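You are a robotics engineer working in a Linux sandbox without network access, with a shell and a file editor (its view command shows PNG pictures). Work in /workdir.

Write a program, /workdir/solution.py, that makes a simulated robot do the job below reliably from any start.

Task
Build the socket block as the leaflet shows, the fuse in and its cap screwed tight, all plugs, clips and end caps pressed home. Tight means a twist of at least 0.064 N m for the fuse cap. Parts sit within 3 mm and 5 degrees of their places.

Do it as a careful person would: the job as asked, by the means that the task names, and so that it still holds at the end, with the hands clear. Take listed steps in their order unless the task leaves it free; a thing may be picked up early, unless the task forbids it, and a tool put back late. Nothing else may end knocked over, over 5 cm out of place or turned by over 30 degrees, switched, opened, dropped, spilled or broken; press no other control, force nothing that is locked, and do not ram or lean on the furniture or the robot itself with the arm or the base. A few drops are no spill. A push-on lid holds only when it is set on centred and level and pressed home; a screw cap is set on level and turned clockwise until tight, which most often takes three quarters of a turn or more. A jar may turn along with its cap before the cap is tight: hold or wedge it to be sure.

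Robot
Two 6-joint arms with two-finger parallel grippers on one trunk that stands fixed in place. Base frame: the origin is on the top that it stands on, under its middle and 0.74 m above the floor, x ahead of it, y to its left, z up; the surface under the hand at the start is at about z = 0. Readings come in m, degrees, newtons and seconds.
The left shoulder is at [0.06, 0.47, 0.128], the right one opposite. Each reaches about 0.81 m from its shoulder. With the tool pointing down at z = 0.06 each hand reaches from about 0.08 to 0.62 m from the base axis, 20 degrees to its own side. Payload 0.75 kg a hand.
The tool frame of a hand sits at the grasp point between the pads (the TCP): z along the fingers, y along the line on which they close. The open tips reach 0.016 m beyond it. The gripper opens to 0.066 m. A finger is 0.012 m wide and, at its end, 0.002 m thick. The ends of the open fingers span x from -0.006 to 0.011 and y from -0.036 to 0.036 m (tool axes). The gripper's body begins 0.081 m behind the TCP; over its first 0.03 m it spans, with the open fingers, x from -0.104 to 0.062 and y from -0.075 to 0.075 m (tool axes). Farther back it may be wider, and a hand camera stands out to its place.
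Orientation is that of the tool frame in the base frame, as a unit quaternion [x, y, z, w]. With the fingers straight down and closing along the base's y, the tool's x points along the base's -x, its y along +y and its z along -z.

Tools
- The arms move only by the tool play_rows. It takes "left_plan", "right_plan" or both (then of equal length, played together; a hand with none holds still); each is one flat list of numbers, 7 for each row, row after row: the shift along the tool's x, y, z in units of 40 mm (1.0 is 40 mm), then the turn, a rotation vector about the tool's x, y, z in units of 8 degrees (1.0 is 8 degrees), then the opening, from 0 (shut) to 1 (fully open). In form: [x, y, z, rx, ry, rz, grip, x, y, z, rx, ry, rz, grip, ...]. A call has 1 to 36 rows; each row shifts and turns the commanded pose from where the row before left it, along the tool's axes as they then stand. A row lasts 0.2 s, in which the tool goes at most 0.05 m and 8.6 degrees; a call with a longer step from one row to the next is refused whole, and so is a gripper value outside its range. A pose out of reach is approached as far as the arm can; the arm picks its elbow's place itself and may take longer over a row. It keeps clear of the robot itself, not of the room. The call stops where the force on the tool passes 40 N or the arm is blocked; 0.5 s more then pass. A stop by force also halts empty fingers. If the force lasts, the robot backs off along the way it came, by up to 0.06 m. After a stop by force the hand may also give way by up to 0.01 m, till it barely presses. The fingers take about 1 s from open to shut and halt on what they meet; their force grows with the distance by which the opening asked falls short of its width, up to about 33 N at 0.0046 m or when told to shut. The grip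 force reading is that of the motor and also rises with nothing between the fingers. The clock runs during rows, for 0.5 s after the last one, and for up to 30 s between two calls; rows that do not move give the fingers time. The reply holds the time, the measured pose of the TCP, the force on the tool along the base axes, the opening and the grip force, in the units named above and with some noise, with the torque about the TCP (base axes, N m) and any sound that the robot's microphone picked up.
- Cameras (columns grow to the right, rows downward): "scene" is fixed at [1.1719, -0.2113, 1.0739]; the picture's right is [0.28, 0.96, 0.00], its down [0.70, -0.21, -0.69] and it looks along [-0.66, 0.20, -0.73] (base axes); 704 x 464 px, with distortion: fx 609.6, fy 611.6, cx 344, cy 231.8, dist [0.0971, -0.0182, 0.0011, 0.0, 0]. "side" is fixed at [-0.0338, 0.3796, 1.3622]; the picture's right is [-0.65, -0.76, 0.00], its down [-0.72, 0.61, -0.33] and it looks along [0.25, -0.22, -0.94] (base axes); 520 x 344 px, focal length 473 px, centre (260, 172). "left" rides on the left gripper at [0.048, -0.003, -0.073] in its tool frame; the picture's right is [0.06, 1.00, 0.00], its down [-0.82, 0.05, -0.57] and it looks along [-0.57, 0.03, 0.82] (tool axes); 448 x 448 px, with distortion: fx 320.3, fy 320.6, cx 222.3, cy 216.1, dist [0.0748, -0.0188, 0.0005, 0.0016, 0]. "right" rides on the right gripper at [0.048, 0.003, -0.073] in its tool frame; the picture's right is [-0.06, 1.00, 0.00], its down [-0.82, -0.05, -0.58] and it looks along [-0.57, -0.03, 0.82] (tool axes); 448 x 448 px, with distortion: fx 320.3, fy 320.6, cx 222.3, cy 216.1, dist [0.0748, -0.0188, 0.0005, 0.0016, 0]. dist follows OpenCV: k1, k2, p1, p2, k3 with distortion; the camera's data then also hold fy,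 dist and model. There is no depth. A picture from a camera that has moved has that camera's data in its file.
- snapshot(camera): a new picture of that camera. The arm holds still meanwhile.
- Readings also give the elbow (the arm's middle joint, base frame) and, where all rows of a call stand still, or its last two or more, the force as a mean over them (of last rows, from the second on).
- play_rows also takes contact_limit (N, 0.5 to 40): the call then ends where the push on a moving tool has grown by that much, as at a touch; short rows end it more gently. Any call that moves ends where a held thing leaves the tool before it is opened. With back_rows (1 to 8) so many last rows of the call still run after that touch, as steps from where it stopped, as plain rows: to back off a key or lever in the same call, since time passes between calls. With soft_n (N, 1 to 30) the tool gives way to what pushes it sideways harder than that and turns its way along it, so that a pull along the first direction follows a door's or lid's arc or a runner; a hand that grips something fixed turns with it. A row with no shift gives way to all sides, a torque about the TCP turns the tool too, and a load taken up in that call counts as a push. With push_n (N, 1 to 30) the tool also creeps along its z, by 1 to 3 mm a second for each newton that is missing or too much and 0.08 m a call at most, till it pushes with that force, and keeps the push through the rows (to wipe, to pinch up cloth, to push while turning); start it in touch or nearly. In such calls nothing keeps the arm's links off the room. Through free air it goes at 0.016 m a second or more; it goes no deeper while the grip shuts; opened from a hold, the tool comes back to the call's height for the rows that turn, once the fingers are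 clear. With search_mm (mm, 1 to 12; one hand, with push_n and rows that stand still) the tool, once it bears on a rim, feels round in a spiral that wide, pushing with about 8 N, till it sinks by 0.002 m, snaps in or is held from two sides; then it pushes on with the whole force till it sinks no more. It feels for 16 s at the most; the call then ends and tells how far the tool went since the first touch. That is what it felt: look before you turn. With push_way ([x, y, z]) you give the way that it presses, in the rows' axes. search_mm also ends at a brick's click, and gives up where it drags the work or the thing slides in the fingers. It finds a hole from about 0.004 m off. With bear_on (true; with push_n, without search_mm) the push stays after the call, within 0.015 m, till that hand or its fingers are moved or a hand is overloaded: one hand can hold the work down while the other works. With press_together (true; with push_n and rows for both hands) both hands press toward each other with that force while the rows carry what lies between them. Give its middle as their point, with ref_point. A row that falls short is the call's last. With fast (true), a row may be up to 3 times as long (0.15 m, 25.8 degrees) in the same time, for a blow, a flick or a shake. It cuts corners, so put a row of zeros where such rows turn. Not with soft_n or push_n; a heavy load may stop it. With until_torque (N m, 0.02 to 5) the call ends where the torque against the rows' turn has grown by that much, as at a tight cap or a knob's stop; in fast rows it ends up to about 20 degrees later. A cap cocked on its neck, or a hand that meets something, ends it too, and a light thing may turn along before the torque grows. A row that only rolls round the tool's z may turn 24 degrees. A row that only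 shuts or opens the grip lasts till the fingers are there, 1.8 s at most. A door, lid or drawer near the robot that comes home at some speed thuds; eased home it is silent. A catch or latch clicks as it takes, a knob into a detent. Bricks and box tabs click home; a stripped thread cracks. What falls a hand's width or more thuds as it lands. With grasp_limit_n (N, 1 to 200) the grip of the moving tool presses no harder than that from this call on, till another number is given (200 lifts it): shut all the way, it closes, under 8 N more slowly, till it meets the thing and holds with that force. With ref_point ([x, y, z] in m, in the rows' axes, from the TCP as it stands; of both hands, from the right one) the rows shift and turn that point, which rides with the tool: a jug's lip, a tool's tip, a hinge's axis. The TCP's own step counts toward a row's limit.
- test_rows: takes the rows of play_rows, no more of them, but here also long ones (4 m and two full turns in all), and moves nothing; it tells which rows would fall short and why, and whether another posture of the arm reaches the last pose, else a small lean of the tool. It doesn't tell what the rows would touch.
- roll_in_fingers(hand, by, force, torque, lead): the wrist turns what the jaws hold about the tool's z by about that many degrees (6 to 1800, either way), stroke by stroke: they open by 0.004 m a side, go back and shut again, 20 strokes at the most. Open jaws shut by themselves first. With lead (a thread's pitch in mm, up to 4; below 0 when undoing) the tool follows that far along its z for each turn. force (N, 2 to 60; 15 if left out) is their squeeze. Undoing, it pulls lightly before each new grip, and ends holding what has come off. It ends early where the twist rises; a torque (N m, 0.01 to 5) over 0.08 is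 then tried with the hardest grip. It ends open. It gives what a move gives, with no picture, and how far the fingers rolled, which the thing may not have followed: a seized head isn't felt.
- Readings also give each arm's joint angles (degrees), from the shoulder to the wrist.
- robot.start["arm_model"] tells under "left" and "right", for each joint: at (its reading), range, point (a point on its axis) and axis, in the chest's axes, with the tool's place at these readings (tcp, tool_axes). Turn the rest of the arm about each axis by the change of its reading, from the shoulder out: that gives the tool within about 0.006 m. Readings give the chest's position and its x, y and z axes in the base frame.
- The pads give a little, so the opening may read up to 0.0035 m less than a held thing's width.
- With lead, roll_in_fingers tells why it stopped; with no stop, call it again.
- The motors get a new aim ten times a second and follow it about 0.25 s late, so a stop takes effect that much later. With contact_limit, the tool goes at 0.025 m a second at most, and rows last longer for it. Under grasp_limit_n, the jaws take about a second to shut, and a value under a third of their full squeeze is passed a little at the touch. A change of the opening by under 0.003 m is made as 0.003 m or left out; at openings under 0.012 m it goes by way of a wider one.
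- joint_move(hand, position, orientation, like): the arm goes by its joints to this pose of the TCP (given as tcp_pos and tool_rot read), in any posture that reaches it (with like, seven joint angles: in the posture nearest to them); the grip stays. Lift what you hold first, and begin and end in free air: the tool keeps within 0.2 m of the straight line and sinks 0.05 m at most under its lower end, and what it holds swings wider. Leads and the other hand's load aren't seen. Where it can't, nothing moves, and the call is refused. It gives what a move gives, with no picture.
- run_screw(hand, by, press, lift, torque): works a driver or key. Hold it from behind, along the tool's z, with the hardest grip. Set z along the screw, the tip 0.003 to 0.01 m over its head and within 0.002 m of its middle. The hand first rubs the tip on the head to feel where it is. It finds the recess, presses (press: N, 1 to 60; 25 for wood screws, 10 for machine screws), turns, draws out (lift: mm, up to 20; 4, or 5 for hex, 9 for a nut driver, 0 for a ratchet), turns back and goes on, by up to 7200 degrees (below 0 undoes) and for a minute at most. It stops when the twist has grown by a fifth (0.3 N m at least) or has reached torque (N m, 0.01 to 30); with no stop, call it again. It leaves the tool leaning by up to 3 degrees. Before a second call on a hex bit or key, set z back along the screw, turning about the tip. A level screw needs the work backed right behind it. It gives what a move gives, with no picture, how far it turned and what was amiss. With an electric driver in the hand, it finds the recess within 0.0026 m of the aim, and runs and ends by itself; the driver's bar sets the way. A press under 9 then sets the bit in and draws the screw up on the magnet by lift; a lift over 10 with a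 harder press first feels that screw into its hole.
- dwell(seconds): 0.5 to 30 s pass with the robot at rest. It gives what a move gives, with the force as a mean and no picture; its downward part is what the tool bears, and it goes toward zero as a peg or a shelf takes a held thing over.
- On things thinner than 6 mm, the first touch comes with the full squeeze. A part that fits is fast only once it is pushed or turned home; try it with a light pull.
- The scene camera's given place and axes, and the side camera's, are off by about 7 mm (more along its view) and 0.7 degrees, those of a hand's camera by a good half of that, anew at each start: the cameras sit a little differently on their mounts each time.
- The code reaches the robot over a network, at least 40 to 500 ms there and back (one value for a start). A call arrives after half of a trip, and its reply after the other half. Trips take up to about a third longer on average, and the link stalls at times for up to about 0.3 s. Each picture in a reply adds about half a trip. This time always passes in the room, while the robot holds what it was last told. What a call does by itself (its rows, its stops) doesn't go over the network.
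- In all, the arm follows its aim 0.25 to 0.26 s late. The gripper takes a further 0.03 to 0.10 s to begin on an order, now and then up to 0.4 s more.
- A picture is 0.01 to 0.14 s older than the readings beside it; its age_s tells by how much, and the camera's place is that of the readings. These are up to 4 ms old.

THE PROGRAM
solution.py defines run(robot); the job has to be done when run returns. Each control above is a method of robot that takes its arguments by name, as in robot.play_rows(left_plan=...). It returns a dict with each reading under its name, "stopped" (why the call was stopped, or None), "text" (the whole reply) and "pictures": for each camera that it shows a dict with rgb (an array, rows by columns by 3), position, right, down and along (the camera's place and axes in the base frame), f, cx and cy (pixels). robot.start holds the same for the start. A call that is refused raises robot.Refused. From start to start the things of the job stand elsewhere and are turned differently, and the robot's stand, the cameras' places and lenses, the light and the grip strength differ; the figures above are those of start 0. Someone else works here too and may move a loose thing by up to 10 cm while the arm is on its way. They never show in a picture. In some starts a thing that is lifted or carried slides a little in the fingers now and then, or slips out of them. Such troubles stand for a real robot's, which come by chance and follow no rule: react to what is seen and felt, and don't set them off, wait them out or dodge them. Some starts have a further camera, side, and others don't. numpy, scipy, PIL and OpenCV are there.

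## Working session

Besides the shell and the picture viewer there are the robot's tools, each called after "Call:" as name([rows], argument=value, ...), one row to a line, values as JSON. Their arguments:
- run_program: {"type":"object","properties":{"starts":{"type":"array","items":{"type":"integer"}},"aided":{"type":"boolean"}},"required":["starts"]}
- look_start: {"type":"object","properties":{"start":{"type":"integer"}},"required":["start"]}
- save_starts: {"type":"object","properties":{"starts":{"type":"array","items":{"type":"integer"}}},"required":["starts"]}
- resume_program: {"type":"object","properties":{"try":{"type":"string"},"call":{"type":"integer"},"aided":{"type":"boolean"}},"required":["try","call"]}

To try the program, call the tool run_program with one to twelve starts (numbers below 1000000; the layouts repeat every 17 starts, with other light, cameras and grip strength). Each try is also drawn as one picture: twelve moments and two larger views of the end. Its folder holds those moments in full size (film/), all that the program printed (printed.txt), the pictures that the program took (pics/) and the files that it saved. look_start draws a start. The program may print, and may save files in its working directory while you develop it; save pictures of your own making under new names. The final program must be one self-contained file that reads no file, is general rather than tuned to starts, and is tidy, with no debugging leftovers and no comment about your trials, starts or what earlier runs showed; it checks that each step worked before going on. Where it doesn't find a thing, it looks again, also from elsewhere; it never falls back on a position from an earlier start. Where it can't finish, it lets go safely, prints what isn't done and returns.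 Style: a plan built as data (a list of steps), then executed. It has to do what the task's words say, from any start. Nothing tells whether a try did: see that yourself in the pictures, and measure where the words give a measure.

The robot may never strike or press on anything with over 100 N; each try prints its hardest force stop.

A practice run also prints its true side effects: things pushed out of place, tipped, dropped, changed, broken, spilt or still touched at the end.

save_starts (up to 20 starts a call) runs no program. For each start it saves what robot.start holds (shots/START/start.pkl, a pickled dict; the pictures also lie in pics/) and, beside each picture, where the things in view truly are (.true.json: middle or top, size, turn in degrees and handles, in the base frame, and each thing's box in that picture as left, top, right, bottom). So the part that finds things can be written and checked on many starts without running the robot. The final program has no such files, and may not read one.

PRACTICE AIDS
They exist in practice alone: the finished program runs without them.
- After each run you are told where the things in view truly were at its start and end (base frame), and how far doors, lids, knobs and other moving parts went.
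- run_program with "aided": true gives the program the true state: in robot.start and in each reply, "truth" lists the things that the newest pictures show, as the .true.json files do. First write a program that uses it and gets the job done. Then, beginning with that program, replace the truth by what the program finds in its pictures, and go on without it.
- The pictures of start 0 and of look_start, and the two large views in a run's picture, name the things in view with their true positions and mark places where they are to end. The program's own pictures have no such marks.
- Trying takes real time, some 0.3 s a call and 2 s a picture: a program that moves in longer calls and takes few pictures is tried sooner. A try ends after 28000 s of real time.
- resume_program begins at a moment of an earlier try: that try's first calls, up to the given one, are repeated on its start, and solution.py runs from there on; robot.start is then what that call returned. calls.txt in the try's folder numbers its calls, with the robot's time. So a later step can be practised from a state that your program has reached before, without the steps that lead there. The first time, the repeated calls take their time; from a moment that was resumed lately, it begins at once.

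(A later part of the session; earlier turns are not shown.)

```bash
cd /workdir; cat src/i_grasp.py src/j_hands.py
```

```text
# ---------------------------------------------------------------- grasps and regrasps

TIP, PAD_MIDDLE = 16.0, 3.0
NARROW = 2.5


def room_of(tools, widths, sweep, solids, table=True):
    """The clearance of the gripper at each of the poses."""
    out = np.empty(len(tools))
    for width in np.unique(widths):
        points, pad = gripper_skin(float(width), min(sweep, (OPEN - width) / 2))
        chosen = widths == width
        out[chosen] = (clearance(apply(tools[chosen], points), solids, 12, table) - pad).min(-1)
    return out


@functools.lru_cache(maxsize=None)
def grasps_of(kind):
    """The ways to hold a kind of part: the tool's poses in its frame, the widths, and the costs."""
    rows = []
    for k in kind.jaws:
        i, j = (k + 1) % 3, (k + 2) % 3
        middle, width = kind.span(k)
        for angle, flip in itertools.product(range(0, 360, 15), (1, -1)):
            along = np.cos(np.radians(angle)) * np.eye(3)[i] + np.sin(np.radians(angle)) * np.eye(3)[j]
            R = axes(along, flip * np.eye(3)[k])
            length, breadth = (1 / np.abs(R[:, n] / kind.half).max() for n in (2, 0))
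            square = angle % 90 == 0
            depths = {length + 3, length + 6} if k == 2 else {min(d, max(2 * length - 3.5, length + 2)) for d in (10, 17, 25)[:3 - kind.stands]}
            for depth, aside in itertools.product(depths, (0, breadth - 5.5, 5.5 - breadth) if square and breadth > 8.5 and k < 2 else (0,)):
                place = middle + (depth - length - TIP) * along + (aside - PAD_MIDDLE) * R[:, 0]
                cost = 0.1 * max(0, 17 - depth) + 0.04 * abs(aside) + 0.2 * (not square) + 0.15 * max(0, width / 2 - 25) + (k == 2)
                rows += [(turn(EZ, spin) @ pose(R, place), width, cost) for spin in (range(0, 180, 30) if kind.is_round else (0,))]
    T, width, cost = (np.array(column) for column in zip(*rows))
    keep = room_of(T, width + 1.2, 0.0, kind.shape.solids, False) > 0.3
    return T[keep], width[keep], cost[keep]


def pinched(kind, grasp):
    """The nearest grasp in which the part lies flat and in the middle between the fingers."""
    P = inv(grasp)
    if kind.is_round:
        P = P @ turn(EZ, heading(P[1, :3]))
    k = np.abs(P[1, :3]).argmax()
    normal = P[:3, k] * np.sign(P[1, k])
    R, middle = rotv(unit(np.cross(normal, EY)) * angle_between(normal, EY)) @ P[:3, :3], kind.span(k)[0]
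    return inv(pose(R, apply(P, middle) * (1, 0, 1) - R @ middle))


def width_of(kind, grasp):
    return kind.span(np.abs(grasp[:3, 1]).argmax())[1]


def posture_cost(q):
    """Grows towards the stretched arm, the straight wrist and the ends of the rolls; infinite out of reach."""
    cost = (np.maximum(35 - q[..., 2], 0) / 20) ** 2 + (np.maximum(40 - q[..., 4], 0) / 20) ** 2
    return np.nan_to_num(cost + (q[..., 3] / 110) ** 2 + (q[..., 5] / 200) ** 4, nan=np.inf)


@functools.lru_cache(maxsize=None)
def meeting_places():
    turns = Rotation.random(2500, random_state=0).as_matrix()
    return np.array([pose(R, (260 + 40 * (k % 3), 50 * (k // 3 % 3 - 1), 190 + 50 * (k // 9 % 2))) for k, R in enumerate(turns)])


def meeting(cell, holder, grasp, approach):
    """A pose in the air for a held part at which the other arm can take these poses in the part's frame."""
    places, other = cell.calibration.base @ meeting_places(), holder.partner
    own, others = holder.solve(places @ grasp), [other.solve(places @ T) for T in approach]
    cost = posture_cost(own) + posture_cost(holder.solve(places @ grasp @ shift(z=-50))) + sum(posture_cost(q) for q in others)
    solids = cell.obstacles()
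    for k in np.argsort(cost)[:25]:
        if np.isfinite(cost[k]) and all(np.abs(q[k] - others[0][k]).max() < 60 for q in others):
            tools = places[k] @ np.array([grasp, *approach])
            links = holder.solids(own[k])[-2:]
            if (room_of(tools, np.full(len(tools), OPEN), 0.0, solids) > 4.9).all() and \
                    (room_of(tools[1:], np.full(len(approach), OPEN), 0.0, links) > 4.9).all():
                return places[k]
    return None


class Planner:
    """Finds the cheapest chain of grasps that takes a part from where it is to one of the goal poses.

    A station is a pose at which a hand takes or leaves the part. A hold is an arm and a grasp. Stations and
    hand-overs start with hopeful costs and are checked for collisions only once a chain uses them.
    """
    RELAY, HANDOVER = 3.0, 4.0

    def __init__(self, cell, part, goals, lean, later=None):
        self.cell, self.part, self.later = cell, part, later
        self.T, self.width, self.cost = grasps_of(part.kind)
        self.holder = next((arm for arm in cell.arms if arm.held is part), None)
        if self.holder:
            self.T, self.cost = np.r_[self.T, [part.grasp]], np.r_[self.cost, 0]
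            self.width = np.r_[self.width, width_of(part.kind, part.grasp)]
        for failed in part.failures:
            self.cost = self.cost + 1.5 * (np.linalg.norm(self.T[:, :3, 1:3] - failed[:3, 1:3], axis=(1, 2)) < 0.2)
        self.solids = cell.obstacles(but=[part])
        relays = self.relays()
        self.stations = np.array([*goals, *relays] + ([] if self.holder else [part.T]))
        self.goals, self.rests = slice(len(goals)), slice(len(goals), len(goals) + len(relays))
        self.costs = np.array([self.hope(T, lean if k < len(goals) else 60) for k, T in enumerate(self.stations)])
        self.checked = np.zeros(len(self.stations), bool)
        facing = self.T[:, :3, 2] @ self.T[:, :3, 2].T
        self.passes = np.where(facing < 0.3, self.HANDOVER + 0.8 * facing ** 2 + self.cost[:, None] + self.cost, np.inf)
        self.passes = np.array([self.passes, self.passes], np.float32)
        self.compared = np.zeros(len(self.T), bool)

    def relays(self):
        """Poses on the table between the arms in which the part lies still."""
        kind, base = self.part.kind, self.cell.calibration.base
        ups = [EZ] if kind.stands else [EZ, -EZ] if kind.is_round else [EX, -EX, EY, -EY, -EZ]
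        found = []
        for up, (x, level), aside in itertools.product(ups, ((-74, BOARD_TOP), (-155, 0)), (0, -45, 45)):
            height = np.abs(up) @ kind.half
            if height < 1.9 * np.sort(kind.half * (1 - np.abs(up)))[1]:
                poses = np.array([pose(rot(EZ, yaw) @ axes(up, (1, 1, 1) if kind.is_round else np.roll(up, 1)).T,
                                       (x, base[1, 3] + aside, level + height)) for yaw in range(0, 1 if kind.is_round else 360, 30)])
                room = clearance(apply(poses, kind.skin), self.solids[1:], table=False).min(-1)
                if not (aside and any(norm(T[:3, 3] - (x, base[1, 3], level + height)) < 1 for T in found)):
                    found += list(poses[room > 4])
        return found

    def hope(self, T, lean):
        """The cost of each hold at a station if nothing is in the way; lean is the tool's tilt that costs 2."""
        tools = T @ self.T
        tilt = np.degrees(np.arccos(np.clip(-tools[:, 2, 2], -1, 1)))
        hull = np.concatenate([solid.points for solid in make_gripper(20.0)])
        open_ = np.flatnonzero((tilt < 62) & (apply(tools, hull)[..., 2].min(1) > 0.5))
        costs = np.full((2, len(tools)), np.inf, np.float32)
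        tools = tools[open_]
        for arm in self.cell.arms:
            q = arm.solve(np.array([tools, shift(z=self.part.kind.tip + 25) @ tools, tools @ shift(z=-35)]))
            jump = np.where(np.abs(q - q[0]).max((0, 2)) < 45, 0, np.inf)
            costs[arm.index, open_] = posture_cost(q).max(0) + jump + self.cost[open_] + 2 * (tilt[open_] / lean) ** 2
        return costs

    def check(self, k):
        open_ = np.flatnonzero(np.isfinite(self.costs[k]).any(0))
        room = room_of(self.stations[k] @ self.T[open_], self.width[open_], NARROW, self.solids)
        if self.later is not None and k < self.goals.stop:
            room = np.minimum(room, room_of(self.later @ self.T[open_], self.width[open_], NARROW, self.solids) - 3.5)
        self.costs[k][:, open_] += np.where(room > 0.3, 0.8 * np.maximum(3 - room, 0), np.inf)
        self.checked[k] = True

    def compare(self, g):
        """Checks which grasps leave room for the fingers of this one."""
        open_ = np.flatnonzero(np.isfinite(self.passes[:, g]).any(0) & ~self.compared)
        if len(open_):
            hand = make_gripper(self.width[g], min(NARROW + 1, (OPEN - self.width[g]) / 2))
            room = room_of(inv(self.T[g]) @ self.T[open_], self.width[open_], NARROW + 1, hand, False)
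            extra = np.where(room > 1.2, 0.6 * np.maximum(4 - room, 0), np.inf)
            self.passes[:, g, open_] += extra
            self.passes[:, open_, g] += extra
        self.compared[g] = True

    def chain(self):
        """The cheapest chain at the costs known so far: its cost, and its moves as (what, arm, grasp, station or grasp)."""
        levels, rests = [self.costs[self.goals].min(0)], self.costs[self.rests]
        for _ in range(3):
            onward = (rests + levels[-1]).min((1, 2), initial=np.inf)
            by_table = (rests + onward[:, None, None]).min(0, initial=np.inf) + self.RELAY
            levels.append(np.minimum.reduce([levels[-1], by_table, (self.passes + levels[-1][::-1, None, :]).min(2)]))
        if self.holder:
            a, g = self.holder.index, len(self.T) - 1
            total, moves = levels[-1][a, g], []
        else:
            a, g = np.unravel_index((self.costs[-1] + levels[-1]).argmin(), levels[-1].shape)
            total, moves = self.costs[-1, a, g] + levels[-1][a, g], [("pick", a, g, len(self.stations) - 1)]
        for n in (2, 1, 0):
            if np.isfinite(total) and levels[n + 1][a, g] < levels[n][a, g]:
                passing = self.passes[a, g] + levels[n][1 - a]
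                if passing.min() <= levels[n + 1][a, g]:
                    moves.append(("pass", a, g, passing.argmin()))
                    a, g = 1 - a, passing.argmin()
                else:
                    r = self.rests.start + (rests[:, a, g] + (rests + levels[n]).min((1, 2))).argmin()
                    moves.append(("put", a, g, r))
                    a, g = np.unravel_index((self.costs[r] + levels[n]).argmin(), levels[n].shape)
                    moves.append(("pick", a, g, r))
        return total, moves + [("fit", a, g, self.costs[self.goals, a, g].argmin())]

    def direct(self):
        """The cost, the arm and the grasp of the best single hold from where the part rests to the first goal."""
        for k in (0, len(self.stations) - 1):
            self.check(k)
        costs = self.costs[0] + self.costs[-1]
        a, g = np.unravel_index(costs.argmin(), costs.shape)
        return costs[a, g], self.cell.arms[a], self.T[g]

    def plan(self):
        """The cost and the moves, each as (what, arm, the grasp taken or kept, the part's pose); no moves if none works."""
        if not self.holder:
            self.check(len(self.stations) - 1)
        for _ in range(600):
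            total, moves = self.chain()
            if not np.isfinite(total):
                break
            stations = {k for what, _, _, k in moves if what != "pass" and not self.checked[k]}
            pairs = [(g, k) for what, _, g, k in moves if what == "pass" and not (self.compared[g] or self.compared[k])]
            for k in stations:
                self.check(k)
            for g, k in pairs:
                self.compare(g if moves[0][2] == g else k)
            if stations or pairs:
                continue
            out = []
            for what, a, g, k in moves:
                arm = self.cell.arms[a]
                place = meeting(self.cell, arm, self.T[g], [self.T[k], self.T[k] @ shift(z=-60)]) if what == "pass" else self.stations[k]
                if place is None:
                    self.passes[a, g, k] = np.inf
                    break
                out.append((what, arm, self.T[k if what == "pass" else g], place))
            else:
                return total, out
        return np.inf, []


# ---------------------------------------------------------------- handling parts

SNUG = spread(0.8, 0.8, 0.5, 0.7, 0.7, 1.2)
HELD, SLID = spread(1.2, 0.6, 1.0, 0.4, 1.2, 0.4), spread(4, 0.6, 4, 0.5, 8, 0.5)
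# Where a fit of a grasp starts: its spread, its penalty, and its shifts and its pitch in the tool's frame.
GRIP_GUESSES = [(HELD, 0, x, 0, 0) for x in (0, 2, -2)] + [(SLID, 4, *start) for start in (
    (0, 0, 0), (4, 0, 0), (-4, 0, 0), (0, 5, 0), (0, -4, 0), (0, 0, 12), (0, 0, -12))]


class Hands(Cell):
    """Finds, takes, passes and leaves parts."""

    def watcher(self, point):
        return self.arms[int(point[1] < self.calibration.base[1, 3])]

    def circle(self, point, distance, asides):
        """Yields a growing list of pictures of a place, taken from these sides."""
        arm = self.watcher(point)
        self.park(arm.partner)
        bearing = heading(apply(self.calibration.base, arm.chain.shoulder) - point)
        views = []
        for aside in asides:
            try:
                views.append(self.see(arm, point, distance, bearing + aside))
            except Trouble:
                continue
            yield views

    def evidence(self, part, views):
        """What the pictures say of a part, and what may hide it."""
        known = self.bodies([part])
        return [Evidence(view, part.kind.colour, known) for view in views], [*known, (BOARD, np.eye(4)), (RAIL, self.rail)]

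    def confirm(self, part):
        """Looks closely at where a loose part should be; returns whether it is there."""
        found = None
        for views in self.circle(part.T[:3, 3], 190, (-50, 50, 150, -130)):
            if len(views) > 1:
                evidences, blockers = self.evidence(part, views)
                found = identify(part.kind, part.T, evidences, blockers)
                if found.quality < 1.9:
                    other = search(part.kind, views, self.bodies([part]))
                    found = other if other and other.quality > found.quality + 0.1 else found
                log("confirm", part.name, gap(found.T, part.T), found)
                if part.sure and not part.kind.agree(found.T, part.T) and found.lead < 10:
                    found = refined(part.kind, min((found.T @ pose(R) for R in part.kind.lookalikes), key=lambda T: norm(gap(T, part.T)[3:])), evidences, blockers)
                    found.lead = 10
                if found.quality < 1.2 or found.quality > 1.9 and (found.lead > 10 or part.sure):
                    break
        shots("confirm", views, [(part.kind.shape, found.T)])
        if found is None or found.quality < 1.45:
            return False
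        part.sure = found.lead > 10 or part.sure and part.kind.agree(found.T, part.T)
        part.T = found.T
        return True

    def observe(self, part):
        """Brings the pose of a loose part up to date, and searches for it if it is gone."""
        if part.T is not None and self.confirm(part):
            return
        part.T, part.sure = None, False
        if part.last is not None:
            *_, views = self.circle(part.last * (1, 1, 0), 330, (-70, 70, 180))
            found = search(part.kind, views, self.bodies())
            log("wide look", part.name, found)
            part.T = found.T if found and found.quality > 1.3 else None
            if part.T is not None and self.confirm(part):
                return
        self.find_loose()
        if part.T is None or not self.confirm(part):
            raise Trouble(f"the {part.name} is nowhere to be seen")

    def find_loose(self):
        loose = [part for part in self.parts if not part.placed]
        for part in loose:
            part.T, part.sure = None, False
        self.find_all(loose, self.survey())

    def check_hold(self, arm):
        """Raises if the part has left the fingers."""
        part = arm.held
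        if arm.width < 0.5 * width_of(part.kind, part.grasp) and arm.width < 2 * part.kind.half.min() - 3.5:
            part.last, part.sure, arm.held = arm.load[:3, 3], False, None
            raise Trouble(f"the {part.name} slipped out of the {arm.hand} hand")

    def carry(self, arm, T):
        """Takes the part in the hand to a pose through free air."""
        self.travel(arm, arm.solve(T @ arm.held.grasp))
        self.check_hold(arm)

    def inspect(self, arm, views, turns=(np.eye(3),)):
        """Fits the grasp to pictures, the first from the hand's own camera; turns are other ways the part may lie."""
        part = arm.held
        self.check_hold(arm)
        tool, before = views[0].pose @ inv(arm.mount), part.grasp
        pad, into_world = apply(tool, (PAD_MIDDLE, 0, 8)), np.kron(np.eye(2), tool[:3, :3])
        blockers, rated = self.bodies([part]), []
        for R, (cov, penalty, x, z, pitch) in itertools.product(turns, GRIP_GUESSES):
            P = tool @ inv(before) @ pose(R)
            start = tool @ moved(inv(tool) @ P, np.array([x, 0, z, 0, pitch, 0]))
            node = Node(start, carried(into_world @ cov @ into_world.T, pad, P[:3, 3]), P)
            fit([(view, Node(view.pose), part.kind.shape, node) for view in views], (10, 7, 4, 2) if penalty else (6, 4, 3, 2), blockers)
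            error = gap(node.T, P)
            merit = node.support - 0.4 * node.expected - 0.5 * error @ node.info @ error - penalty
            if part.kind.mark is not None:
                merit += 60 * sum(mark_contrast(part.kind, node.T, view, blockers) for view in views)
            rated.append((merit, node))
        merit, best = max(rated, key=lambda pair: pair[0])
        if len(turns) > 1:
            part.sure = all(m < merit - 6 or part.kind.agree(node.T, best.T) for m, node in rated)
        change = gap(best.T, tool @ inv(before))
        if len(views) > 1 or max(norm(change[:3]), norm(change[3:])) > 3:
            part.grasp = inv(best.T) @ (arm.tool if len(views) > 1 else tool)
        log("inspect", len(views), part.name, gap(inv(tool) @ best.T, inv(before)), f"share {best.share:.2f} of {best.expected:.0f}", [round(float(m - merit)) for m, _ in rated], f"width {arm.width:.1f}", *[v.node for v in views])
        shots("inspect", views, [(part.kind.shape, best.T)])
        return best.share

    def watch(self, arm):
        """Pictures of the part in this hand from its own camera and, from the side, from the other."""
        other, shape, P = arm.partner, arm.held.kind.shape, arm.load
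        own = unit(P[:3, 3] - (arm.tool @ arm.mount)[:3, 3])
        blockers, rated = [(shape, P), (Hand(arm.width), arm.tool), *self.bodies([arm.held])], []
        for distance in (190, 260):
            for q in self.sights(other, P[:3, 3] - 10 * EZ, distance, (10, 22, 34))[0]:
                eye = (other.place(q) @ other.mount)[:3, 3]
                points, weight, _ = shape.facing(apply(inv(P), eye))
                shown = weight @ ~hidden(apply(P, points), eye, blockers) / weight.sum()
                rated.append((0.5 * posture_cost(q) + 3 * (own @ unit(P[:3, 3] - eye)) ** 2 - 4 * shown + distance / 100, q))
        side = self.develop(self.locate(self.look_from(other, [q for _, q in sorted(rated, key=lambda pair: pair[0])])))
        return [self.glance(arm), side]

    def glance(self, arm):
        return self.develop(self.locate(arm.snap()))

    def sweep_for(self, arm, part, T, width):
        """How far beyond the part's sides the fingers had best open at this pose of the tool."""
        solids = self.obstacles(arm, [part])
        for sweep in (7.0, 5.5, 4.0, 3.2):
            if room_of(T[None], np.array([width]), sweep, solids, False)[0] > 0.45 * sweep:
                return min(sweep, (OPEN - width) / 2)
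        return NARROW

    def close_on(self, arm, part, P, grasp, sweep):
        """Slips the open fingers over a part at pose P and shuts them; returns the grasp."""
        T, width = P @ grasp, width_of(part.kind, grasp)
        body = apply(inv(grasp), part.kind.skin)
        mouth = T @ shift(z=min(body[np.abs(body[:, 0] - PAD_MIDDLE) < 12, 2].min() - TIP - 3, -6))
        arm.follow(arm.line(mouth, 20))
        if arm.settle(mouth, min(0.3 * sweep, 1.0), slack=1 + 2 * np.abs(T[:3, 2])):
            arm.follow(arm.line(T, 8))
            arm.settle(T, 1.0, 3)
        error = gap(T, arm.tool)
        log("at grasp", part.name, error, "sweep", sweep, f"width {arm.width:.1f}")
        if norm(error[:3]) < 3.5:
            arm.grip(0, grasp_limit_n=12 if part.name == "fuse" else 200)
            log("closed", f"{arm.width:.1f} of {width:.1f}", gap(T, arm.tool))
            if -3.5 < arm.width - width < 4.5:
                return pinched(part.kind, inv(P) @ arm.tool)
            arm.grip(width + 2 * sweep)
        part.failures.append(grasp)
        self.withdraw(arm)
        raise Trouble(f"the {arm.hand} hand did not get the {part.name}")

    def withdraw(self, arm, distance=45):
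        arm.follow(arm.line(arm.tool @ shift(z=-distance), 12))

    def take(self, arm, part, grasp):
        """Shuts the fingers on a resting part."""
        self.park(arm.partner)
        T, width = part.T @ grasp, width_of(part.kind, grasp)
        sweep = self.sweep_for(arm, part, T, width)
        arm.opening = max(width + 2 * sweep, 12.5)
        self.travel(arm, next(q for q in (arm.solve(T @ shift(z=-back)) for back in (55, 45, 35, 0)) if not np.isnan(q).any()), 2)
        view = self.glance(arm)
        found = Sighting(part.kind, part.T, *self.evidence(part, [view]), cov=SNUG)
        log("before grasp", part.name, gap(found.T, part.T), found, view.node)
        shots("before", [view], [(part.kind.shape, found.T)])
        if found.quality < 1.0 and found.node.expected > 12:
            raise Trouble(f"the {part.name} is no longer where it was")
        part.grasp = self.close_on(arm, part, found.T, grasp, sweep)
        part.last, part.T, arm.held = part.T[:3, 3], None, part

    def pick(self, arm, part, grasp):
        self.take(arm, part, grasp)
        for rise in (max(25, 75 - apply(arm.load, part.kind.skin)[:, 2].min()), part.kind.tip + 22):
            if not np.isnan(arm.solve(shift(z=rise) @ arm.tool)).any():
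                break
        arm.follow(arm.line(shift(z=rise) @ arm.tool, 10), 1)
        self.inspect(arm, [self.glance(arm)])

    def release(self, arm):
        """Opens the fingers and draws them off the part."""
        part = arm.held
        part.T = arm.load
        arm.grip(arm.width + 1 + 2 * self.sweep_for(arm, part, arm.tool, width_of(part.kind, part.grasp)))
        arm.held = None
        self.withdraw(arm)

    def lower(self, arm, T, height=12):
        """Sets the part in the hand down at a pose."""
        self.carry(arm, shift(z=height + 18) @ T)
        self.inspect(arm, [self.glance(arm)])
        T = T @ arm.held.grasp
        arm.follow(arm.line(shift(z=2.5) @ T, 12))
        arm.settle(shift(z=2.5) @ T, 0.6, slack=(1, 1, 2.5))
        for force in (0, 2, 4):
            if force == 0 or gap(arm.tool, T)[2] > 0.5:
                arm.follow(arm.line(shift(z=-0.5) @ T), force=-force * EZ)
        log("lowered", arm.held.name, gap(arm.tool, T))

    def put(self, arm, T):
        part = arm.held
        self.park(arm.partner)
        self.lower(arm, T)
        self.release(arm)
        flat = resting(part.kind, part.T)
        part.T = part.T if flat is None else flat

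    def meet(self, holder, place, T):
        """Brings the held part to a place in the air, and the other tool to the pose T in the part's frame."""
        other = holder.partner
        self.park(other)
        self.carry(holder, place)
        self.inspect(holder, [self.glance(holder)])
        self.travel(other, other.solve(holder.load @ T), 2)
        return self.glance(other)

    def hand_over(self, giver, grasp, place):
        taker, part = giver.partner, giver.held
        width = width_of(part.kind, grasp)
        taker.opening = min(width + 2 * (NARROW + 2), OPEN)
        view = self.meet(giver, place, grasp @ shift(z=-60))
        expected = giver.load
        tries = [Node(shift(*offset) @ expected, spread(2, 2, 2, 1.2, 1.2, 1.2), expected) for offset in (np.zeros(3), *3 * view.pose[:3, :2].T, *-3 * view.pose[:3, :2].T)]
        for node in tries:
            fit([(view, Node(view.pose), part.kind.shape, node)], (6, 4, 3, 2))
        seen = max(tries, key=lambda n: n.support - 0.4 * n.expected - norm(gap(n.T, expected)[:3]))
        log("hand over", part.name, gap(seen.T, expected), f"share {seen.share:.2f} of {seen.expected:.0f}", view.node, [round(float(n.share), 2) for n in tries])
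        shots("pass", [view], [(part.kind.shape, seen.T)])
        correction = inv(expected) @ seen.T if seen.share > 0.45 else np.eye(4)
        self.close_on(taker, part, expected @ correction, grasp, NARROW + 2)
        grasp = pinched(part.kind, inv(giver.load @ correction) @ taker.tool)
        giver.grip(giver.width + 1 + 2 * (NARROW + 1))
        part.grasp, giver.held, taker.held = grasp, None, part
        self.withdraw(giver, 55)
        self.park(giver)
        self.inspect(taker, [self.glance(taker)])

    def fetch(self, part, goals, lean, later=None):
        """Gets the part into a hand in which it can go to one of the goals; returns that arm and that goal."""
        for _ in range(9):
            holder = next((arm for arm in self.arms if arm.held is part), None)
            if holder is None:
                self.observe(part)
            cost, moves = Planner(self, part, goals, lean, later).plan()
            log("plan", part.name, f"{cost:.1f}", [(what, arm.hand, round(angle_between((T @ G)[:3, 2], -EZ))) for what, arm, G, T in moves])
            if not moves:
                raise Trouble(f"no way to take the {part.name} to its place")
            what, arm, grasp, T = moves[0]
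            if what == "fit":
                self.park(arm.partner)
                return arm, T
            if what == "pick":
                self.pick(arm, part, grasp)
            elif what == "put":
                self.put(arm, T)
            else:
                self.hand_over(arm, grasp, T)
        raise Trouble(f"the {part.name} does not come to lie right in a hand")
```

```bash
cd /workdir; cat src/c_models.py src/g_find.py
```

```text
# ---------------------------------------------------------------- the kit

FLOOR = 18.0
BOARD_TOP = 10.0


def make_board():
    board = Shape(2.5).box((-109.7, -419.5, 0), (209.4, 419.5, BOARD_TOP), weight=0.6, foot=0)
    board.box((-31.9, -234.9, BOARD_TOP), (31.9, -170.2, FLOOR), foot=0)
    board.box((-31.9, 170, BOARD_TOP), (31.9, 181.9, 16.1), foot=0)
    for x, y in itertools.product((-40.1, 60.9), (-142.9, 107.1)):
        board.box((x, y, BOARD_TOP), (x + 10, y + 35.8, 16.1), foot=0)
    holders = (((-65, -5), -375, 13.9, 13.9, 20.2, 4.3, 4.3), ((60,), -375, 11.9, 11.9, 26.2, 3.9, 3.9),
               ((-75, -20, 35, 90), -300, 16.9, 12.9, 26.2, 6.9, 4.6), ((-55, 40), 265, 25.9, 14, 20.2, 15.8, 4.8),
               ((-60, 25, 110), 355, 23, 23, 33.2, 9.5, 9.5))
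    for xs, y, half_x, half_y, top, hole_x, hole_y in holders:
        for x in xs:
            board.box((x - half_x, y - half_y, BOARD_TOP), (x + half_x, y + half_y, top), foot=0)
            board.rect(x - hole_x, x + hole_x, y - hole_y, y + hole_y, top)
    return board.done()


def make_rail():
    rail = Shape(2.5).box((-28.8, -168.9, BOARD_TOP), (28.8, 168.9, FLOOR), foot=0)
    rail.box((28.8, -150.4, BOARD_TOP), (60.1, 150.4, FLOOR + 0.2), foot=0)
    for side in (-1, 1):
        lip, wall = sorted((21.4 * side, 28.8 * side)), sorted((25.8 * side, 28.8 * side))
        rail.rect(*lip, -150.4, 150.4, 31.5).block((lip[0], -150.4, 28.5), (lip[1], 150.4, 31.5))
        rail.block((wall[0], -150.4, BOARD_TOP), (wall[1], 150.4, 31.5))
        rail.rect(-15.5, 15.5, 160 * side - 4.4, 160 * side + 4.4, FLOOR)
        rail.circle(47, 75 * side, FLOOR + 0.2, 3.9)
    return rail.done()


BOARD, RAIL = make_board(), make_rail()
TABLE = Solid(corners((-368, -658, -1), (420, 566, 0)))


@functools.lru_cache(maxsize=None)
def make_gripper(width, sweep=0.0):
    """The fingers, the body, the camera and the wrist in the tool's frame; the fingers may open by sweep a side."""
    solids = []
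    for side in (-1, 1):
        for z0, z1 in ((16, -14), (-14, -81)):
            solids.append(Solid([(x0 + (x1 - x0) * f, side * (width / 2 + (y0 + (y1 - y0) * f)), z)
                                 for x0, x1 in ((-2.5, -38), (8.3, 27.5)) for y0, y1 in ((0, 0), (2.2 + sweep, 42 + sweep))
                                 for z in (z0, z1) for f in [(16 - z) / 97]]))
    return solids + [Solid(corners(*box)) for box in (((-104, -75, -135), (62, 75, -81)), ((34, -22, -90), (66, 22, -64)),
                                                      ((-50, -50, -235), (50, 50, -135)))]


class Hand:
    """A gripper as a body that hides what lies behind it."""
    reach = 260.0

    def __init__(self, width):
        self.solids = make_gripper(round(width))

    def entry(self, points, eye):
        best = np.full(len(points), np.inf)
        for solid in self.solids:
            slope = (points - eye) @ solid.planes[:, :3].T
            t = -(solid.planes @ np.r_[eye, 1]) / np.where(np.abs(slope) < 1e-9, 1e-9, slope)
            near, far = np.where(slope < 0, t, 0).max(1), np.where(slope < 0, np.inf, t).min(1)
            best = np.where(near < far, np.minimum(best, near), best)
        return best


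def make_surroundings():
    """The leaflet on its stand and the basket, in the board's frame."""
    leaflet = [(x, y, z) for xs in ((220, 366), (420, 420)) for y in (-212, 212) for x, z in zip(xs, (0, 280))]
    basket = [(x, y, z) for x in (8, 400) for ys in ((-760, -760), (-473, -468)) for y, z in zip(ys, (0, 102))]
    return [Solid(leaflet), Solid(basket)]


def make_robot_feet():
    """The arms' plates and columns and the camera pole, in the base frame."""
    solids = [Solid(corners((-45, -55, 0), (80, 55, 45))), Solid(corners((-35, -40, 0), (65, 40, 700)))]
    for y in (-470, 470):
        for radius, top in ((121, 22), (70, 175)):
            rim = [(60 + radius * np.cos(a), y + radius * np.sin(a)) for a in np.radians(np.arange(30, 360, 60))]
            solids.append(Solid([(*p, z) for p in rim for z in (0, top)]))
    return solids


CUBE_TURNS = [R for R in (np.eye(3)[list(order)] * signs for order in itertools.permutations(range(3))
                          for signs in itertools.product((1, -1), repeat=3)) if np.linalg.det(R) > 0]
HALF_TURN = rot(EZ, 180)


class Kind:
    """A sort of part. Its frame lies in the middle of its body, with z up as it stands in the finished block.

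    half: half sizes of the body. same: turns that change nothing. tip: the length of what goes into its seat.
    mark: bright and dark points on its top or bottom. jaws: the axes along which it can be pinched.
    """

    def __init__(self, colour, half, shape, same=(), tip=0.0, is_round=False, stands=False, mark=None, jaws=(0, 1)):
        self.colour, self.half, self.shape, self.tip, self.is_round = colour, np.array(half, float), shape.done(), tip, is_round
        self.same, self.stands, self.mark, self.jaws = [np.eye(3), *same], stands, mark, (0,) if is_round else jaws
        self.skin = np.concatenate([solid.skin(5) for solid in self.shape.solids])
        self.hull = (Shape().rod(0, 0, -half[2], half[2], half[0]) if is_round else Shape().box(-self.half, self.half, 1.5)).done()
        self.lookalikes = []
        for R in CUBE_TURNS:
            if np.abs(np.abs(R) @ self.half - self.half).max() < 5 and not any(self.agree(R, S) for S in self.lookalikes):
                self.lookalikes.append(R)

    def span(self, axis):
        """The middle and the width of what the fingers hold when they close along an axis."""
        tip = self.tip * (axis == 2)
        return -EZ * tip / 2, 2 * self.half[axis] + tip

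    def agree(self, A, B, tolerance=40):
        """Whether two orientations are the same to this part."""
        if self.is_round:
            return any(angle_between(A[:3, :3] @ S[:, 2], B[:3, 2]) < tolerance for S in self.same)
        return any(norm(logv(A[:3, :3] @ S @ B[:3, :3].T)) < tolerance for S in self.same)


def lopsided(points):
    """The mark of a part that is brighter at these points than opposite them."""
    return np.array([points, points @ HALF_TURN])


def module(colour, dress):
    shape = Shape().box((-24.7, -20.8, -10), (24.7, 20.8, 20), foot=0).box((-24.5, -24.8, -20), (24.5, 24.8, -10), foot=0.5)
    label = np.array([(x, y, 20) for x in range(-14, 15, 2) for y in (-17.5, -16)], float)
    return Kind(colour, (24.7, 20.8, 20), dress(shape), stands=True, mark=lopsided(label * (1, -1, 1) if colour == "white" else label))


def outlet_top(shape):
    return shape.rect(-7.9, -0.4, -7.6, -5, 20).rect(-7.9, -0.4, 5, 7.6, 20).circle(7.85, 0, 20, 2.9)


def switch_top(shape):
    return shape.box((-20.8, -10.9, 20), (-8.1, 10.9, 23.6)).rod(10.2, 0, 20, 25.2, 6.6).circle(10.2, 0, 25.2, 3.35)


def charger_top(shape):
    return shape.rect(-14.8, -9.2, -6.8, 6.8, 20).rect(9.2, 14.8, -6.8, 6.8, 20)


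def data_top(shape):
    return shape.rect(-16.3, -7.7, -6.5, 6.5, 20).rect(9.6, 14.2, -8, 8, 20)


def body(half, radius, spacing=2.0):
    return Shape(spacing).box(np.negative(half), half, radius)


def plug(colour, half, radius, dial=0.0, mark=None):
    shape, foot = body(half, radius), -half[2]
    for x in (-6.35, 6.35):
        shape.box((x - 0.75, 0.8, foot - 15.8), (x + 0.75, 6.9, foot), weight=0.5)
    shape.rod(0, -7.6, foot - 19.5, foot, 2.2, 0.7, (1, 0))
    if dial:
        shape.rod(0, 0, half[2], half[2] + 3.7, dial)
    return Kind(colour, half, shape, tip=19.5, mark=mark)


def tongued(colour, half, radius, tongue):
    """A body with a box under it that goes into a slot."""
    x, y, length = tongue
    shape = body(half, radius).box((-x, -y, -half[2] - length), (x, y, -half[2]))
    return Kind(colour, half, shape, [HALF_TURN], length, jaws=(0, 1, 2))


def clip():
    shape = body((9, 11, 9.7), 0, 1.5).rod(0, 0, -17.2, -9.7, 2.9, 1, (1, 0))
    for x in (-9, 9):
        hole = [(x, -7.4, -6.1), (x, 7.4, -6.1), (x, 7.4, 6.1), (x, -7.4, 6.1)]
        for a, b in zip(hole, hole[1:] + hole[:1]):
            shape.edge(a, b, np.sign(x) * EX)
    return Kind("orange", (9, 11, 9.7), shape, [HALF_TURN], 7.5, jaws=(0, 1, 2))


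def fuse_cap():
    shape = Shape(1.5).rod(0, 0, -9.2, 9.2, 10.45).circle(0, 0, -9.2, 7.4, -EZ)
    mouth = np.array([[rot(EZ, a) @ (radius, 0, -9.2) for a in range(0, 360, 45)] for radius in (9, 3)])
    return Kind("black", (10.45, 10.45, 9.2), shape, tip=10.0, is_round=True, mark=mouth)


KINDS = {
    "switch module": module("black", switch_top),
    "white outlet": module("white", outlet_top),
    "grey outlet": module("grey", outlet_top),
    "red outlet": module("red", outlet_top),
    "charger module": module("blue", charger_top),
    "data module": module("green", data_top),
    "end cap": tongued("black", (9, 28.8, 15.9), 2.6, (3.5, 14.9, 6.9)),
    "outlet tester": plug("yellow", (17.9, 16.1, 21), 3.4, mark=lopsided(np.array([(10, -1.5, 21), (10, 1.5, 21)]))),
    "plug timer": plug("cream", (21.1, 19.8, 17.1), 4.7, 13.7),
    "phone charger": plug("black", (15.9, 14.8, 18.8), 2.9),
    "white stick": tongued("white", (12.7, 5.2, 22.7), 1, (7, 1.8, 9)),
    "purple stick": tongued("purple", (8.8, 4.4, 20), 2, (6, 2.2, 9)),
    "pink stick": tongued("pink", (11.6, 4.6, 16.8), 1, (6, 2.2, 9)),
    "teal stick": tongued("teal", (10.5, 7.5, 18.6), 1, (5.9, 3.9, 11.3)),
    "clip": clip(),
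    "fuse cap": fuse_cap(),
    "fuse": Kind("metal", (3, 3, 16), Shape(1.5).rod(0, 0, -16, 16, 3), [rot(EX, 180)], 19.7, is_round=True),
}


# ---------------------------------------------------------------- finding parts

# A tint is (log red/green, log blue/green, log brightness) in a picture that is balanced on the board's wood.
# A colour runs through three tints, from shade to glare, with a spread in hue and one in brightness.
COLOURS = {
    "table": ((-0.1, -0.12, 4.8), (-0.1, -0.11, 5.1), (-0.1, -0.11, 5.25), 0.03, 0.12),
    "board": ((0.24, -0.31, 4.5), (0.23, -0.32, 4.84), (0.22, -0.32, 4.95), 0.03, 0.12),
    "pine": ((0.27, -0.49, 4.12), (0.19, -0.39, 5.08), (0.13, -0.28, 5.3), 0.03, 0.12),
    "metal": ((0.03, -0.05, 4.7), (0, 0, 5.4), (-0.06, 0.09, 5.66), 0.03, 0.12),
    "seam": ((-0.1, -0.11, 4.9), (0.2, -0.3, 4.8), (0.02, -0.04, 5.3), 0.04, 0.25),
    "black": ((0.19, -0.24, 3.56), (0, 0, 4.17), (0.02, -0.02, 4.54), 0.035, 0.2),
    "grey": ((0.07, -0.09, 4.14), (0.02, -0.04, 4.7), (-0.01, 0, 5.12), 0.03, 0.12),
    "white": ((0.08, -0.12, 4.86), (0.01, -0.04, 5.4), (-0.02, 0, 5.55), 0.03, 0.12),
    "cream": ((0.11, -0.24, 4.71), (0.04, -0.14, 5.35), (0.02, -0.1, 5.45), 0.03, 0.2),
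    "red": ((1.01, -0.38, 4.04), (0.89, -0.11, 4.8), (0.35, -0.05, 5.11), 0.05, 0.15),
    "blue": ((-0.16, 0.28, 3.99), (-0.42, 0.43, 4.77), (-0.09, 0.18, 5.05), 0.035, 0.17),
    "green": ((-0.38, -0.49, 3.94), (-0.48, -0.36, 4.74), (-0.17, -0.17, 5.1), 0.04, 0.13),
    "yellow": ((0.22, -1.58, 4.69), (0.17, -1.12, 4.96), (0.14, -0.7, 5.16), 0.035, 0.25),
    "orange": ((0.74, -1.17, 3.86), (0.54, -0.65, 4.49), (0.42, -0.43, 4.9), 0.045, 0.3),
    "purple": ((0.31, 0.18, 4.2), (0.35, 0.52, 4.3), (0.24, 0.47, 4.9), 0.035, 0.16),
    "pink": ((0.56, 0, 4.5), (0.6, 0.13, 4.75), (0.42, 0.16, 5.3), 0.035, 0.14),
    "teal": ((-0.8, -0.08, 4.2), (-0.7, 0, 4.8), (-0.35, -0.01, 5.05), 0.04, 0.16),
}
GROUNDS = ("table", "board", "pine", "metal", "seam")
SEAM, CLUTTER = 4, 5
BINS = np.array([(-1.5, 0.03, 100), (-1.8, 0.03, 90), (2.8, 0.14, 21)])


def tints(rgb):
    rgb = rgb + 8
    return np.log(np.stack([rgb[..., 0] / rgb[..., 1], rgb[..., 2] / rgb[..., 1], rgb.mean(-1)], -1))


@functools.lru_cache(maxsize=None)
def density(colour):
    """How likely each bin is for a colour."""
    grid = np.stack(np.meshgrid(*(lo + step * (np.arange(n) + 0.5) for lo, step, n in BINS), indexing="ij"), -1).reshape(-1, 3)
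    shade, plain, glare, hue, brightness = COLOURS[colour]
    sigmas, total = np.array([hue, hue, brightness]), 0
    for mean in [*np.linspace(shade, plain, 5), *np.linspace(plain, glare, 5)]:
        d2 = (((grid - mean) / sigmas) ** 2).sum(1)
        total = total + (1 + d2 / 8) ** -5.5 + 0.015 * (1 + d2 / 48) ** -5.5
    return (0.1 * total / sigmas.prod()).astype(np.float32)


@functools.lru_cache(maxsize=None)
def evidence_table(colour):
    """From -1 to 1 for each ground and bin: how much a pixel speaks for a part of this colour."""
    own = density(colour)
    rest = 0.15 * np.max([density(c) for c in COLOURS if c != colour and c not in GROUNDS], axis=0) + 1.0
    table, board, pine, metal, seam = (density(ground) for ground in GROUNDS)
    rows = []
    for behind in (table, board + 0.1 * pine, pine + 0.1 * board, metal, seam + 0.3 * (table + board + pine)):
        rows.append((own - 2 * behind - 0.4 * rest) / (own + 2 * behind + rest))
    return np.array(rows + [np.minimum(rows[0], 0.2) * 0.5])


def silhouette(view, solid, mask, value):
    """Paints a solid's outline into the mask."""
    points = solid.points
    if norm(solid.hi - solid.lo) > 120:
        points = np.concatenate([np.linspace(a, b, 12) for a, b in itertools.combinations(points, 2)])
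    pixels, depth = view.project(points)
    pixels = pixels[depth > 12]
    if len(pixels) > 2:
        cv2.fillConvexPoly(mask, cv2.convexHull(np.round(np.clip(pixels, -2000, 2000) * 4).astype(np.int32)), value, cv2.LINE_8, 2)


def paint(view, rail, clutter, white):
    """Notes for each pixel what lies behind it on the bare bench, and its balanced colour; returns the balance."""
    ground = np.full((view.height, view.width), CLUTTER, np.uint8)
    for kind, solids in ((0, [TABLE]), (1, BOARD.solids[:1]), (2, BOARD.solids[1:]), (3, [s.at(rail) for s in RAIL.solids]), (CLUTTER, clutter)):
        for solid in solids:
            silhouette(view, solid, ground, kind)
    sample = view.image[::4, ::4][((ground == 1) & (view.free > 0))[::4, ::4]]
    if len(sample):
        ratios = np.log((sample[:, :2] + 8) / (sample[:, 1:] + 8))
        sample = sample[((ratios > 0.03) & (ratios < 0.7)).all(1)]
    if len(sample) > 60:
        wood = np.median(sample, axis=0)
        share = 1.0 if white is None else len(sample) / (len(sample) + 1500)
        white = wood if white is None else wood ** share * white ** (1 - share)
    if white is not None:
        index = np.clip((tints(view.image * np.float32((150, 118, 84) / white)) - BINS[:, 0]) / BINS[:, 1], 0, BINS[:, 2] - 1).astype(int)
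        view.bins = np.ravel_multi_index(tuple(np.moveaxis(index, -1, 0)), tuple(BINS[:, 2].astype(int))).astype(np.int32)
    view.ground = np.where((cv2.morphologyEx(ground, cv2.MORPH_GRADIENT, np.ones((3, 3))) > 0) & (ground != CLUTTER), SEAM, ground)
    return white


class Evidence:
    """What a view says of one colour, leaving out what known bodies explain."""

    def __init__(self, view, colour, known=()):
        self.view = view
        self.open = view.free.copy()
        for shape, T in (*known, *view.blockers):
            for solid in shape.solids:
                silhouette(view, solid.at(T), self.open, 0)
        raw = evidence_table(colour)[view.ground, view.bins]
        self.map = np.where(self.open > 0, raw, 0).astype(np.float32)
        self.outline = copy.copy(view)
        self.outline.image = cv2.GaussianBlur(np.repeat(100 * (1 + raw[:, :, None]), 3, 2).astype(np.float32), (0, 0), 1.0)

    def seen(self, point, radius):
        """The share of a ball round the point that the picture shows."""
        ring = point + radius * np.array([(0, 0, 0), (1, 0, 0), (-1, 0, 0), (0, 1, 0), (0, -1, 0)]) @ self.view.pose[:3, :3].T
        pixels, depth = self.view.project(ring)
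        return float((self.view.shows(pixels) & (depth > 30)).mean())

    def cover(self, shape, T):
        """The sum of evidence within the body's outline, and the outline's area, in square millimetres."""
        mask = np.zeros(self.map.shape, np.uint8)
        for solid in shape.solids:
            silhouette(self.view, solid.at(T), mask, 1)
        scale = (self.view.project(T[:3, 3])[1] / self.view.f[0]) ** 2
        return scale * float(self.map[mask > 0].sum()), scale * float((mask & self.open).sum())


SEARCH = np.stack(np.meshgrid(np.arange(-280, 330, 4.0), np.arange(-540, 552, 4.0), (8, 18, 30, 46, 75), indexing="ij"), -1)


def likely_spots(kind, evidences, count):
    """Places where several pictures agree on the part's colour, the strongest first."""
    total, weight = np.zeros(SEARCH.shape[:3], np.float32), np.zeros(SEARCH.shape[:3], np.float32)
    radius = 0.5 * np.sort(kind.half)[:2].mean()
    for e in evidences:
        if "search" not in e.view.cache:
            pixels, depth = e.view.project(SEARCH)
            index = np.flatnonzero(e.view.shows(pixels) & (depth > 50) & (depth < 480))
            e.view.cache["search"] = index, pixels.reshape(-1, 2)[index].astype(np.float32), float(np.median(np.r_[depth.ravel()[index], 300]))
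        index, pixels, depth = e.view.cache["search"]
        if len(index):
            blurred = cv2.GaussianBlur(np.dstack([e.map, e.open.astype(np.float32)]), (0, 0), radius * e.view.f[0] / depth)
            values = e.view.sample(pixels, blurred)
            total.ravel()[index] += values[:, 0]
            weight.ravel()[index] += values[:, 1]
    merit = total / (weight + 1.0)
    flat, spots = merit.max(2), []
    for _ in range(count):
        i, j = np.unravel_index(flat.argmax(), flat.shape)
        if flat[i, j] < -0.05 + 0.15 * bool(spots):
            break
        spots.append(SEARCH[i, j, merit[i, j].argmax()])
        cv2.circle(flat, (int(j), int(i)), int((kind.half.max() + 8) / 4), -1, -1)
    return spots


def clearest(evidences, point, radius, count):
    """The pictures that show a place best, from differing sides."""
    rated = [(e.seen(point, radius) ** 2 / norm(e.view.pose[:3, 3] - point), e, unit(e.view.pose[:3, 3] - point)) for e in evidences]
    rated, chosen = [r for r in rated if r[0] > 0.3 / 600], []
    while rated and len(chosen) < count:
        best = max(rated, key=lambda r: r[0] * min([1] + [0.3 + 2 * norm(r[2] - c[2]) for c in chosen]))
        chosen.append(best)
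        rated = [r for r in rated if r is not best]
    return [c[1] for c in chosen]


@functools.lru_cache(maxsize=None)
def box_attitudes():
    """Orientations of a box that differ in outline, and which of them lie flat on a face."""
    ups = [(EX, True), (EY, True), (EZ, True)]
    for k in np.arange(40) + 0.5:
        z, a = k / 40, np.pi * (k * 0.618 % 1)
        ups.append((np.array([np.sqrt(1 - z * z) * np.cos(a), np.sqrt(1 - z * z) * np.sin(a), z]), False))
    for (a, b), tilt in itertools.product(itertools.permutations(np.eye(3), 2), (14, 30)):
        ups.append((np.cos(np.radians(tilt)) * a + np.sin(np.radians(tilt)) * b, False))
    found = [(rot(EZ, yaw) @ axes(up, (0.3, 0.5, 0.8)).T, flat) for up, flat in ups for yaw in (range(0, 180, 10) if flat else range(0, 360, 20))]
    return np.array([f[0] for f in found]), np.array([f[1] for f in found])


def rough_poses(kind, evidences, spot, count):
    """Poses of the part's body near a spot whose outlines best cover its colour in the pictures."""
    turns, flat = box_attitudes()
    pitch = max(1.2, norm(kind.half) / 11)
    inner, outer = int(norm(kind.half) / pitch) + 1, 9
    cells = pitch * np.array(list(itertools.product(range(-inner, inner + 1), repeat=2)), np.float32)
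    offsets = pitch * np.array(list(itertools.product(range(-5, 6), range(-5, 6), range(-5, 6))))
    total = np.zeros((len(turns), len(offsets)), np.float32)
    for e in evidences:
        frame = axes(spot - e.view.pose[:3, 3], EY)
        line = pitch * np.arange(-inner - outer, inner + outer + 1)
        plane = spot + line[:, None, None] * frame[:, 0] + line[None, :, None] * frame[:, 1]
        pixels, depth = e.view.project(plane)
        patch = e.view.sample(pixels, cv2.GaussianBlur(e.map, (0, 0), 0.4 * pitch * e.view.f[0] / depth.mean()))
        windows = np.lib.stride_tricks.sliding_window_view(patch, (2 * inner + 1,) * 2).reshape(-1, len(cells))
        edges = (frame.T @ turns)[:, :2] * kind.half
        normals = np.stack([-edges[:, 1], edges[:, 0]], -1)
        widths = np.abs(normals @ edges).sum(2) + 1e-6
        inside = (np.abs((normals / widths[:, :, None]).astype(np.float32) @ cells.T) <= 1).all(1)
        i, j = np.clip(np.round(offsets @ frame[:, :2] / pitch).astype(int) + outer, 0, 2 * outer).T
        total += (inside.astype(np.float32) @ windows.T)[:, i * (2 * outer + 1) + j]
    lowest = spot[2] + offsets[:, 2] - (np.abs(turns[:, 2]) @ kind.half)[:, None]
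    total = np.where(lowest > -pitch, total * np.where(flat, 1.04, 1.0)[:, None], -np.inf)
    merits, poses = total.max(1), []
    for k in np.argsort(-merits)[:150]:
        boxy = turns[k] * kind.half ** 2 @ turns[k].T
        if all(norm(boxy - other) > 0.12 * norm(kind.half) ** 2 * max(np.ptp(kind.half) / kind.half.max(), 0.1) for other, _ in poses):
            poses.append((boxy, pose(turns[k], spot + offsets[total[k].argmax()])))
        if len(poses) == count:
            break
    return [T for _, T in poses]


LOOSE, FLAT = spread(5, 5, 5, 10, 10, 10), spread(5, 5, 0.1, 0.1, 0.1, 10)


def mark_contrast(kind, T, view, blockers):
    """How much brighter the bright points of the part's mark are than the dark ones, or 0 where they do not show."""
    points, eye = apply(T, kind.mark.reshape(-1, 3)), view.pose[:3, 3]
    pixels = view.project(points)[0]
    facing = unit(eye - points[0]) @ T[:3, 2] * np.sign(kind.mark[0, 0, 2])
    if facing < 0.3 or not view.shows(pixels).all() or hidden(points, eye, blockers).any():
        return 0.0
    mark, opposite = view.sample(pixels).reshape(2, -1).mean(1) + 8
    return float(np.clip(np.log(mark / opposite), -0.3, 0.3))


class Sighting:
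    """A pose of a part, fitted to pictures and rated by them."""

    def __init__(self, kind, T, evidences, blockers, spans=(3, 2), cov=LOOSE):
        self.kind, self.node = kind, Node(T, cov)
        self.traces = fit([(e.view, Node(e.view.pose), kind.shape, self.node) for e in evidences], spans, blockers)
        self.T = self.node.T
        covers = np.array([e.cover(kind.shape, self.T) for e in evidences])
        self.fill = covers[:, 0].sum() / max(covers[:, 1].sum(), 1)
        self.edges = self.node.share
        self.quality = self.fill + 2 * self.edges
        self.merit = self.node.support - 0.4 * self.node.expected + 0.04 * covers[:, 0].sum()
        if kind.mark is not None:
            self.merit += 60 * sum(mark_contrast(kind, self.T, e.view, blockers) for e in evidences)


def outlined(kind, T, evidences, blockers):
    """The pose at which the part's body best follows the border of its colour."""
    node = Node(T, LOOSE)
    fit([(e.outline, Node(e.view.pose), kind.hull, node) for e in evidences], (6, 4, 3), blockers)
    return node


def resting(kind, T):
    """The pose at which the part lies flat on the board or the table, if that is near T."""
    k = np.abs(T[2, :3]).argmax()
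    up = T[:3, k] * np.sign(T[2, k])
    level = min((0.0, BOARD_TOP), key=lambda z: abs(z + kind.half[k] - T[2, 3]))
    if angle_between(up, EZ) < 12 and abs(level + kind.half[k] - T[2, 3]) < 4:
        return pose(rotv(unit(np.cross(up, EZ)) * angle_between(up, EZ)) @ T[:3, :3], (*T[:2, 3], level + kind.half[k]))
    return None


def refined(kind, T, evidences, blockers, spans=(3, 2)):
    """A sighting near T; one that lies flat is preferred where it explains the pictures as well."""
    free = Sighting(kind, T, evidences, blockers, spans)
    flat = resting(kind, free.T)
    if flat is not None:
        flat = Sighting(kind, flat, evidences, blockers, spans, FLAT)
        if flat.merit > free.merit - 0.03 * free.node.expected:
            return flat
    return free


def identify(kind, T, evidences, blockers):
    """The likeliest way round that the part lies in this place; its lead over the next is noted."""
    turns = [R for R in kind.lookalikes if not kind.stands or R[2, 2] > 0 or abs(T[2, 2]) < 0.8]
    tries = [Sighting(kind, T @ pose(R), evidences, blockers, (4, 3) if np.abs(np.abs(R) @ kind.half - kind.half).max() > 1 else (3,))
             for R in turns]
    tries.sort(key=lambda s: -s.merit)
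    best = refined(kind, tries[0].T, evidences, blockers)
    best.lead = min([tries[0].merit - s.merit for s in tries[1:] if not kind.agree(s.T, best.T)], default=100)
    return best


def examine(kind, evidences, spot, blockers):
    """The best sighting of a part near a spot."""
    chosen = clearest(evidences, spot, norm(kind.half), 5)
    if len(chosen) < 2:
        return None
    nodes = [outlined(kind, T, chosen, blockers) for T in rough_poses(kind, chosen, spot, 4)]
    best = max(nodes, key=lambda n: sum(e.cover(kind.hull, n.T)[0] for e in chosen) * (0.5 + n.share))
    return identify(kind, best.T, chosen, blockers)


def search(kind, views, known, near=None):
    """The best sighting of a part that is none of the known bodies, or None."""
    evidences = [Evidence(view, kind.colour, known) for view in views]
    best = None
    for spot in likely_spots(kind, evidences, 4):
        found = examine(kind, evidences, spot, [*known, (BOARD, np.eye(4))])
        if found and (best is None or found.quality > best.quality):
            best = found
        if best and best.quality > 2.1:
            break
    return best
```

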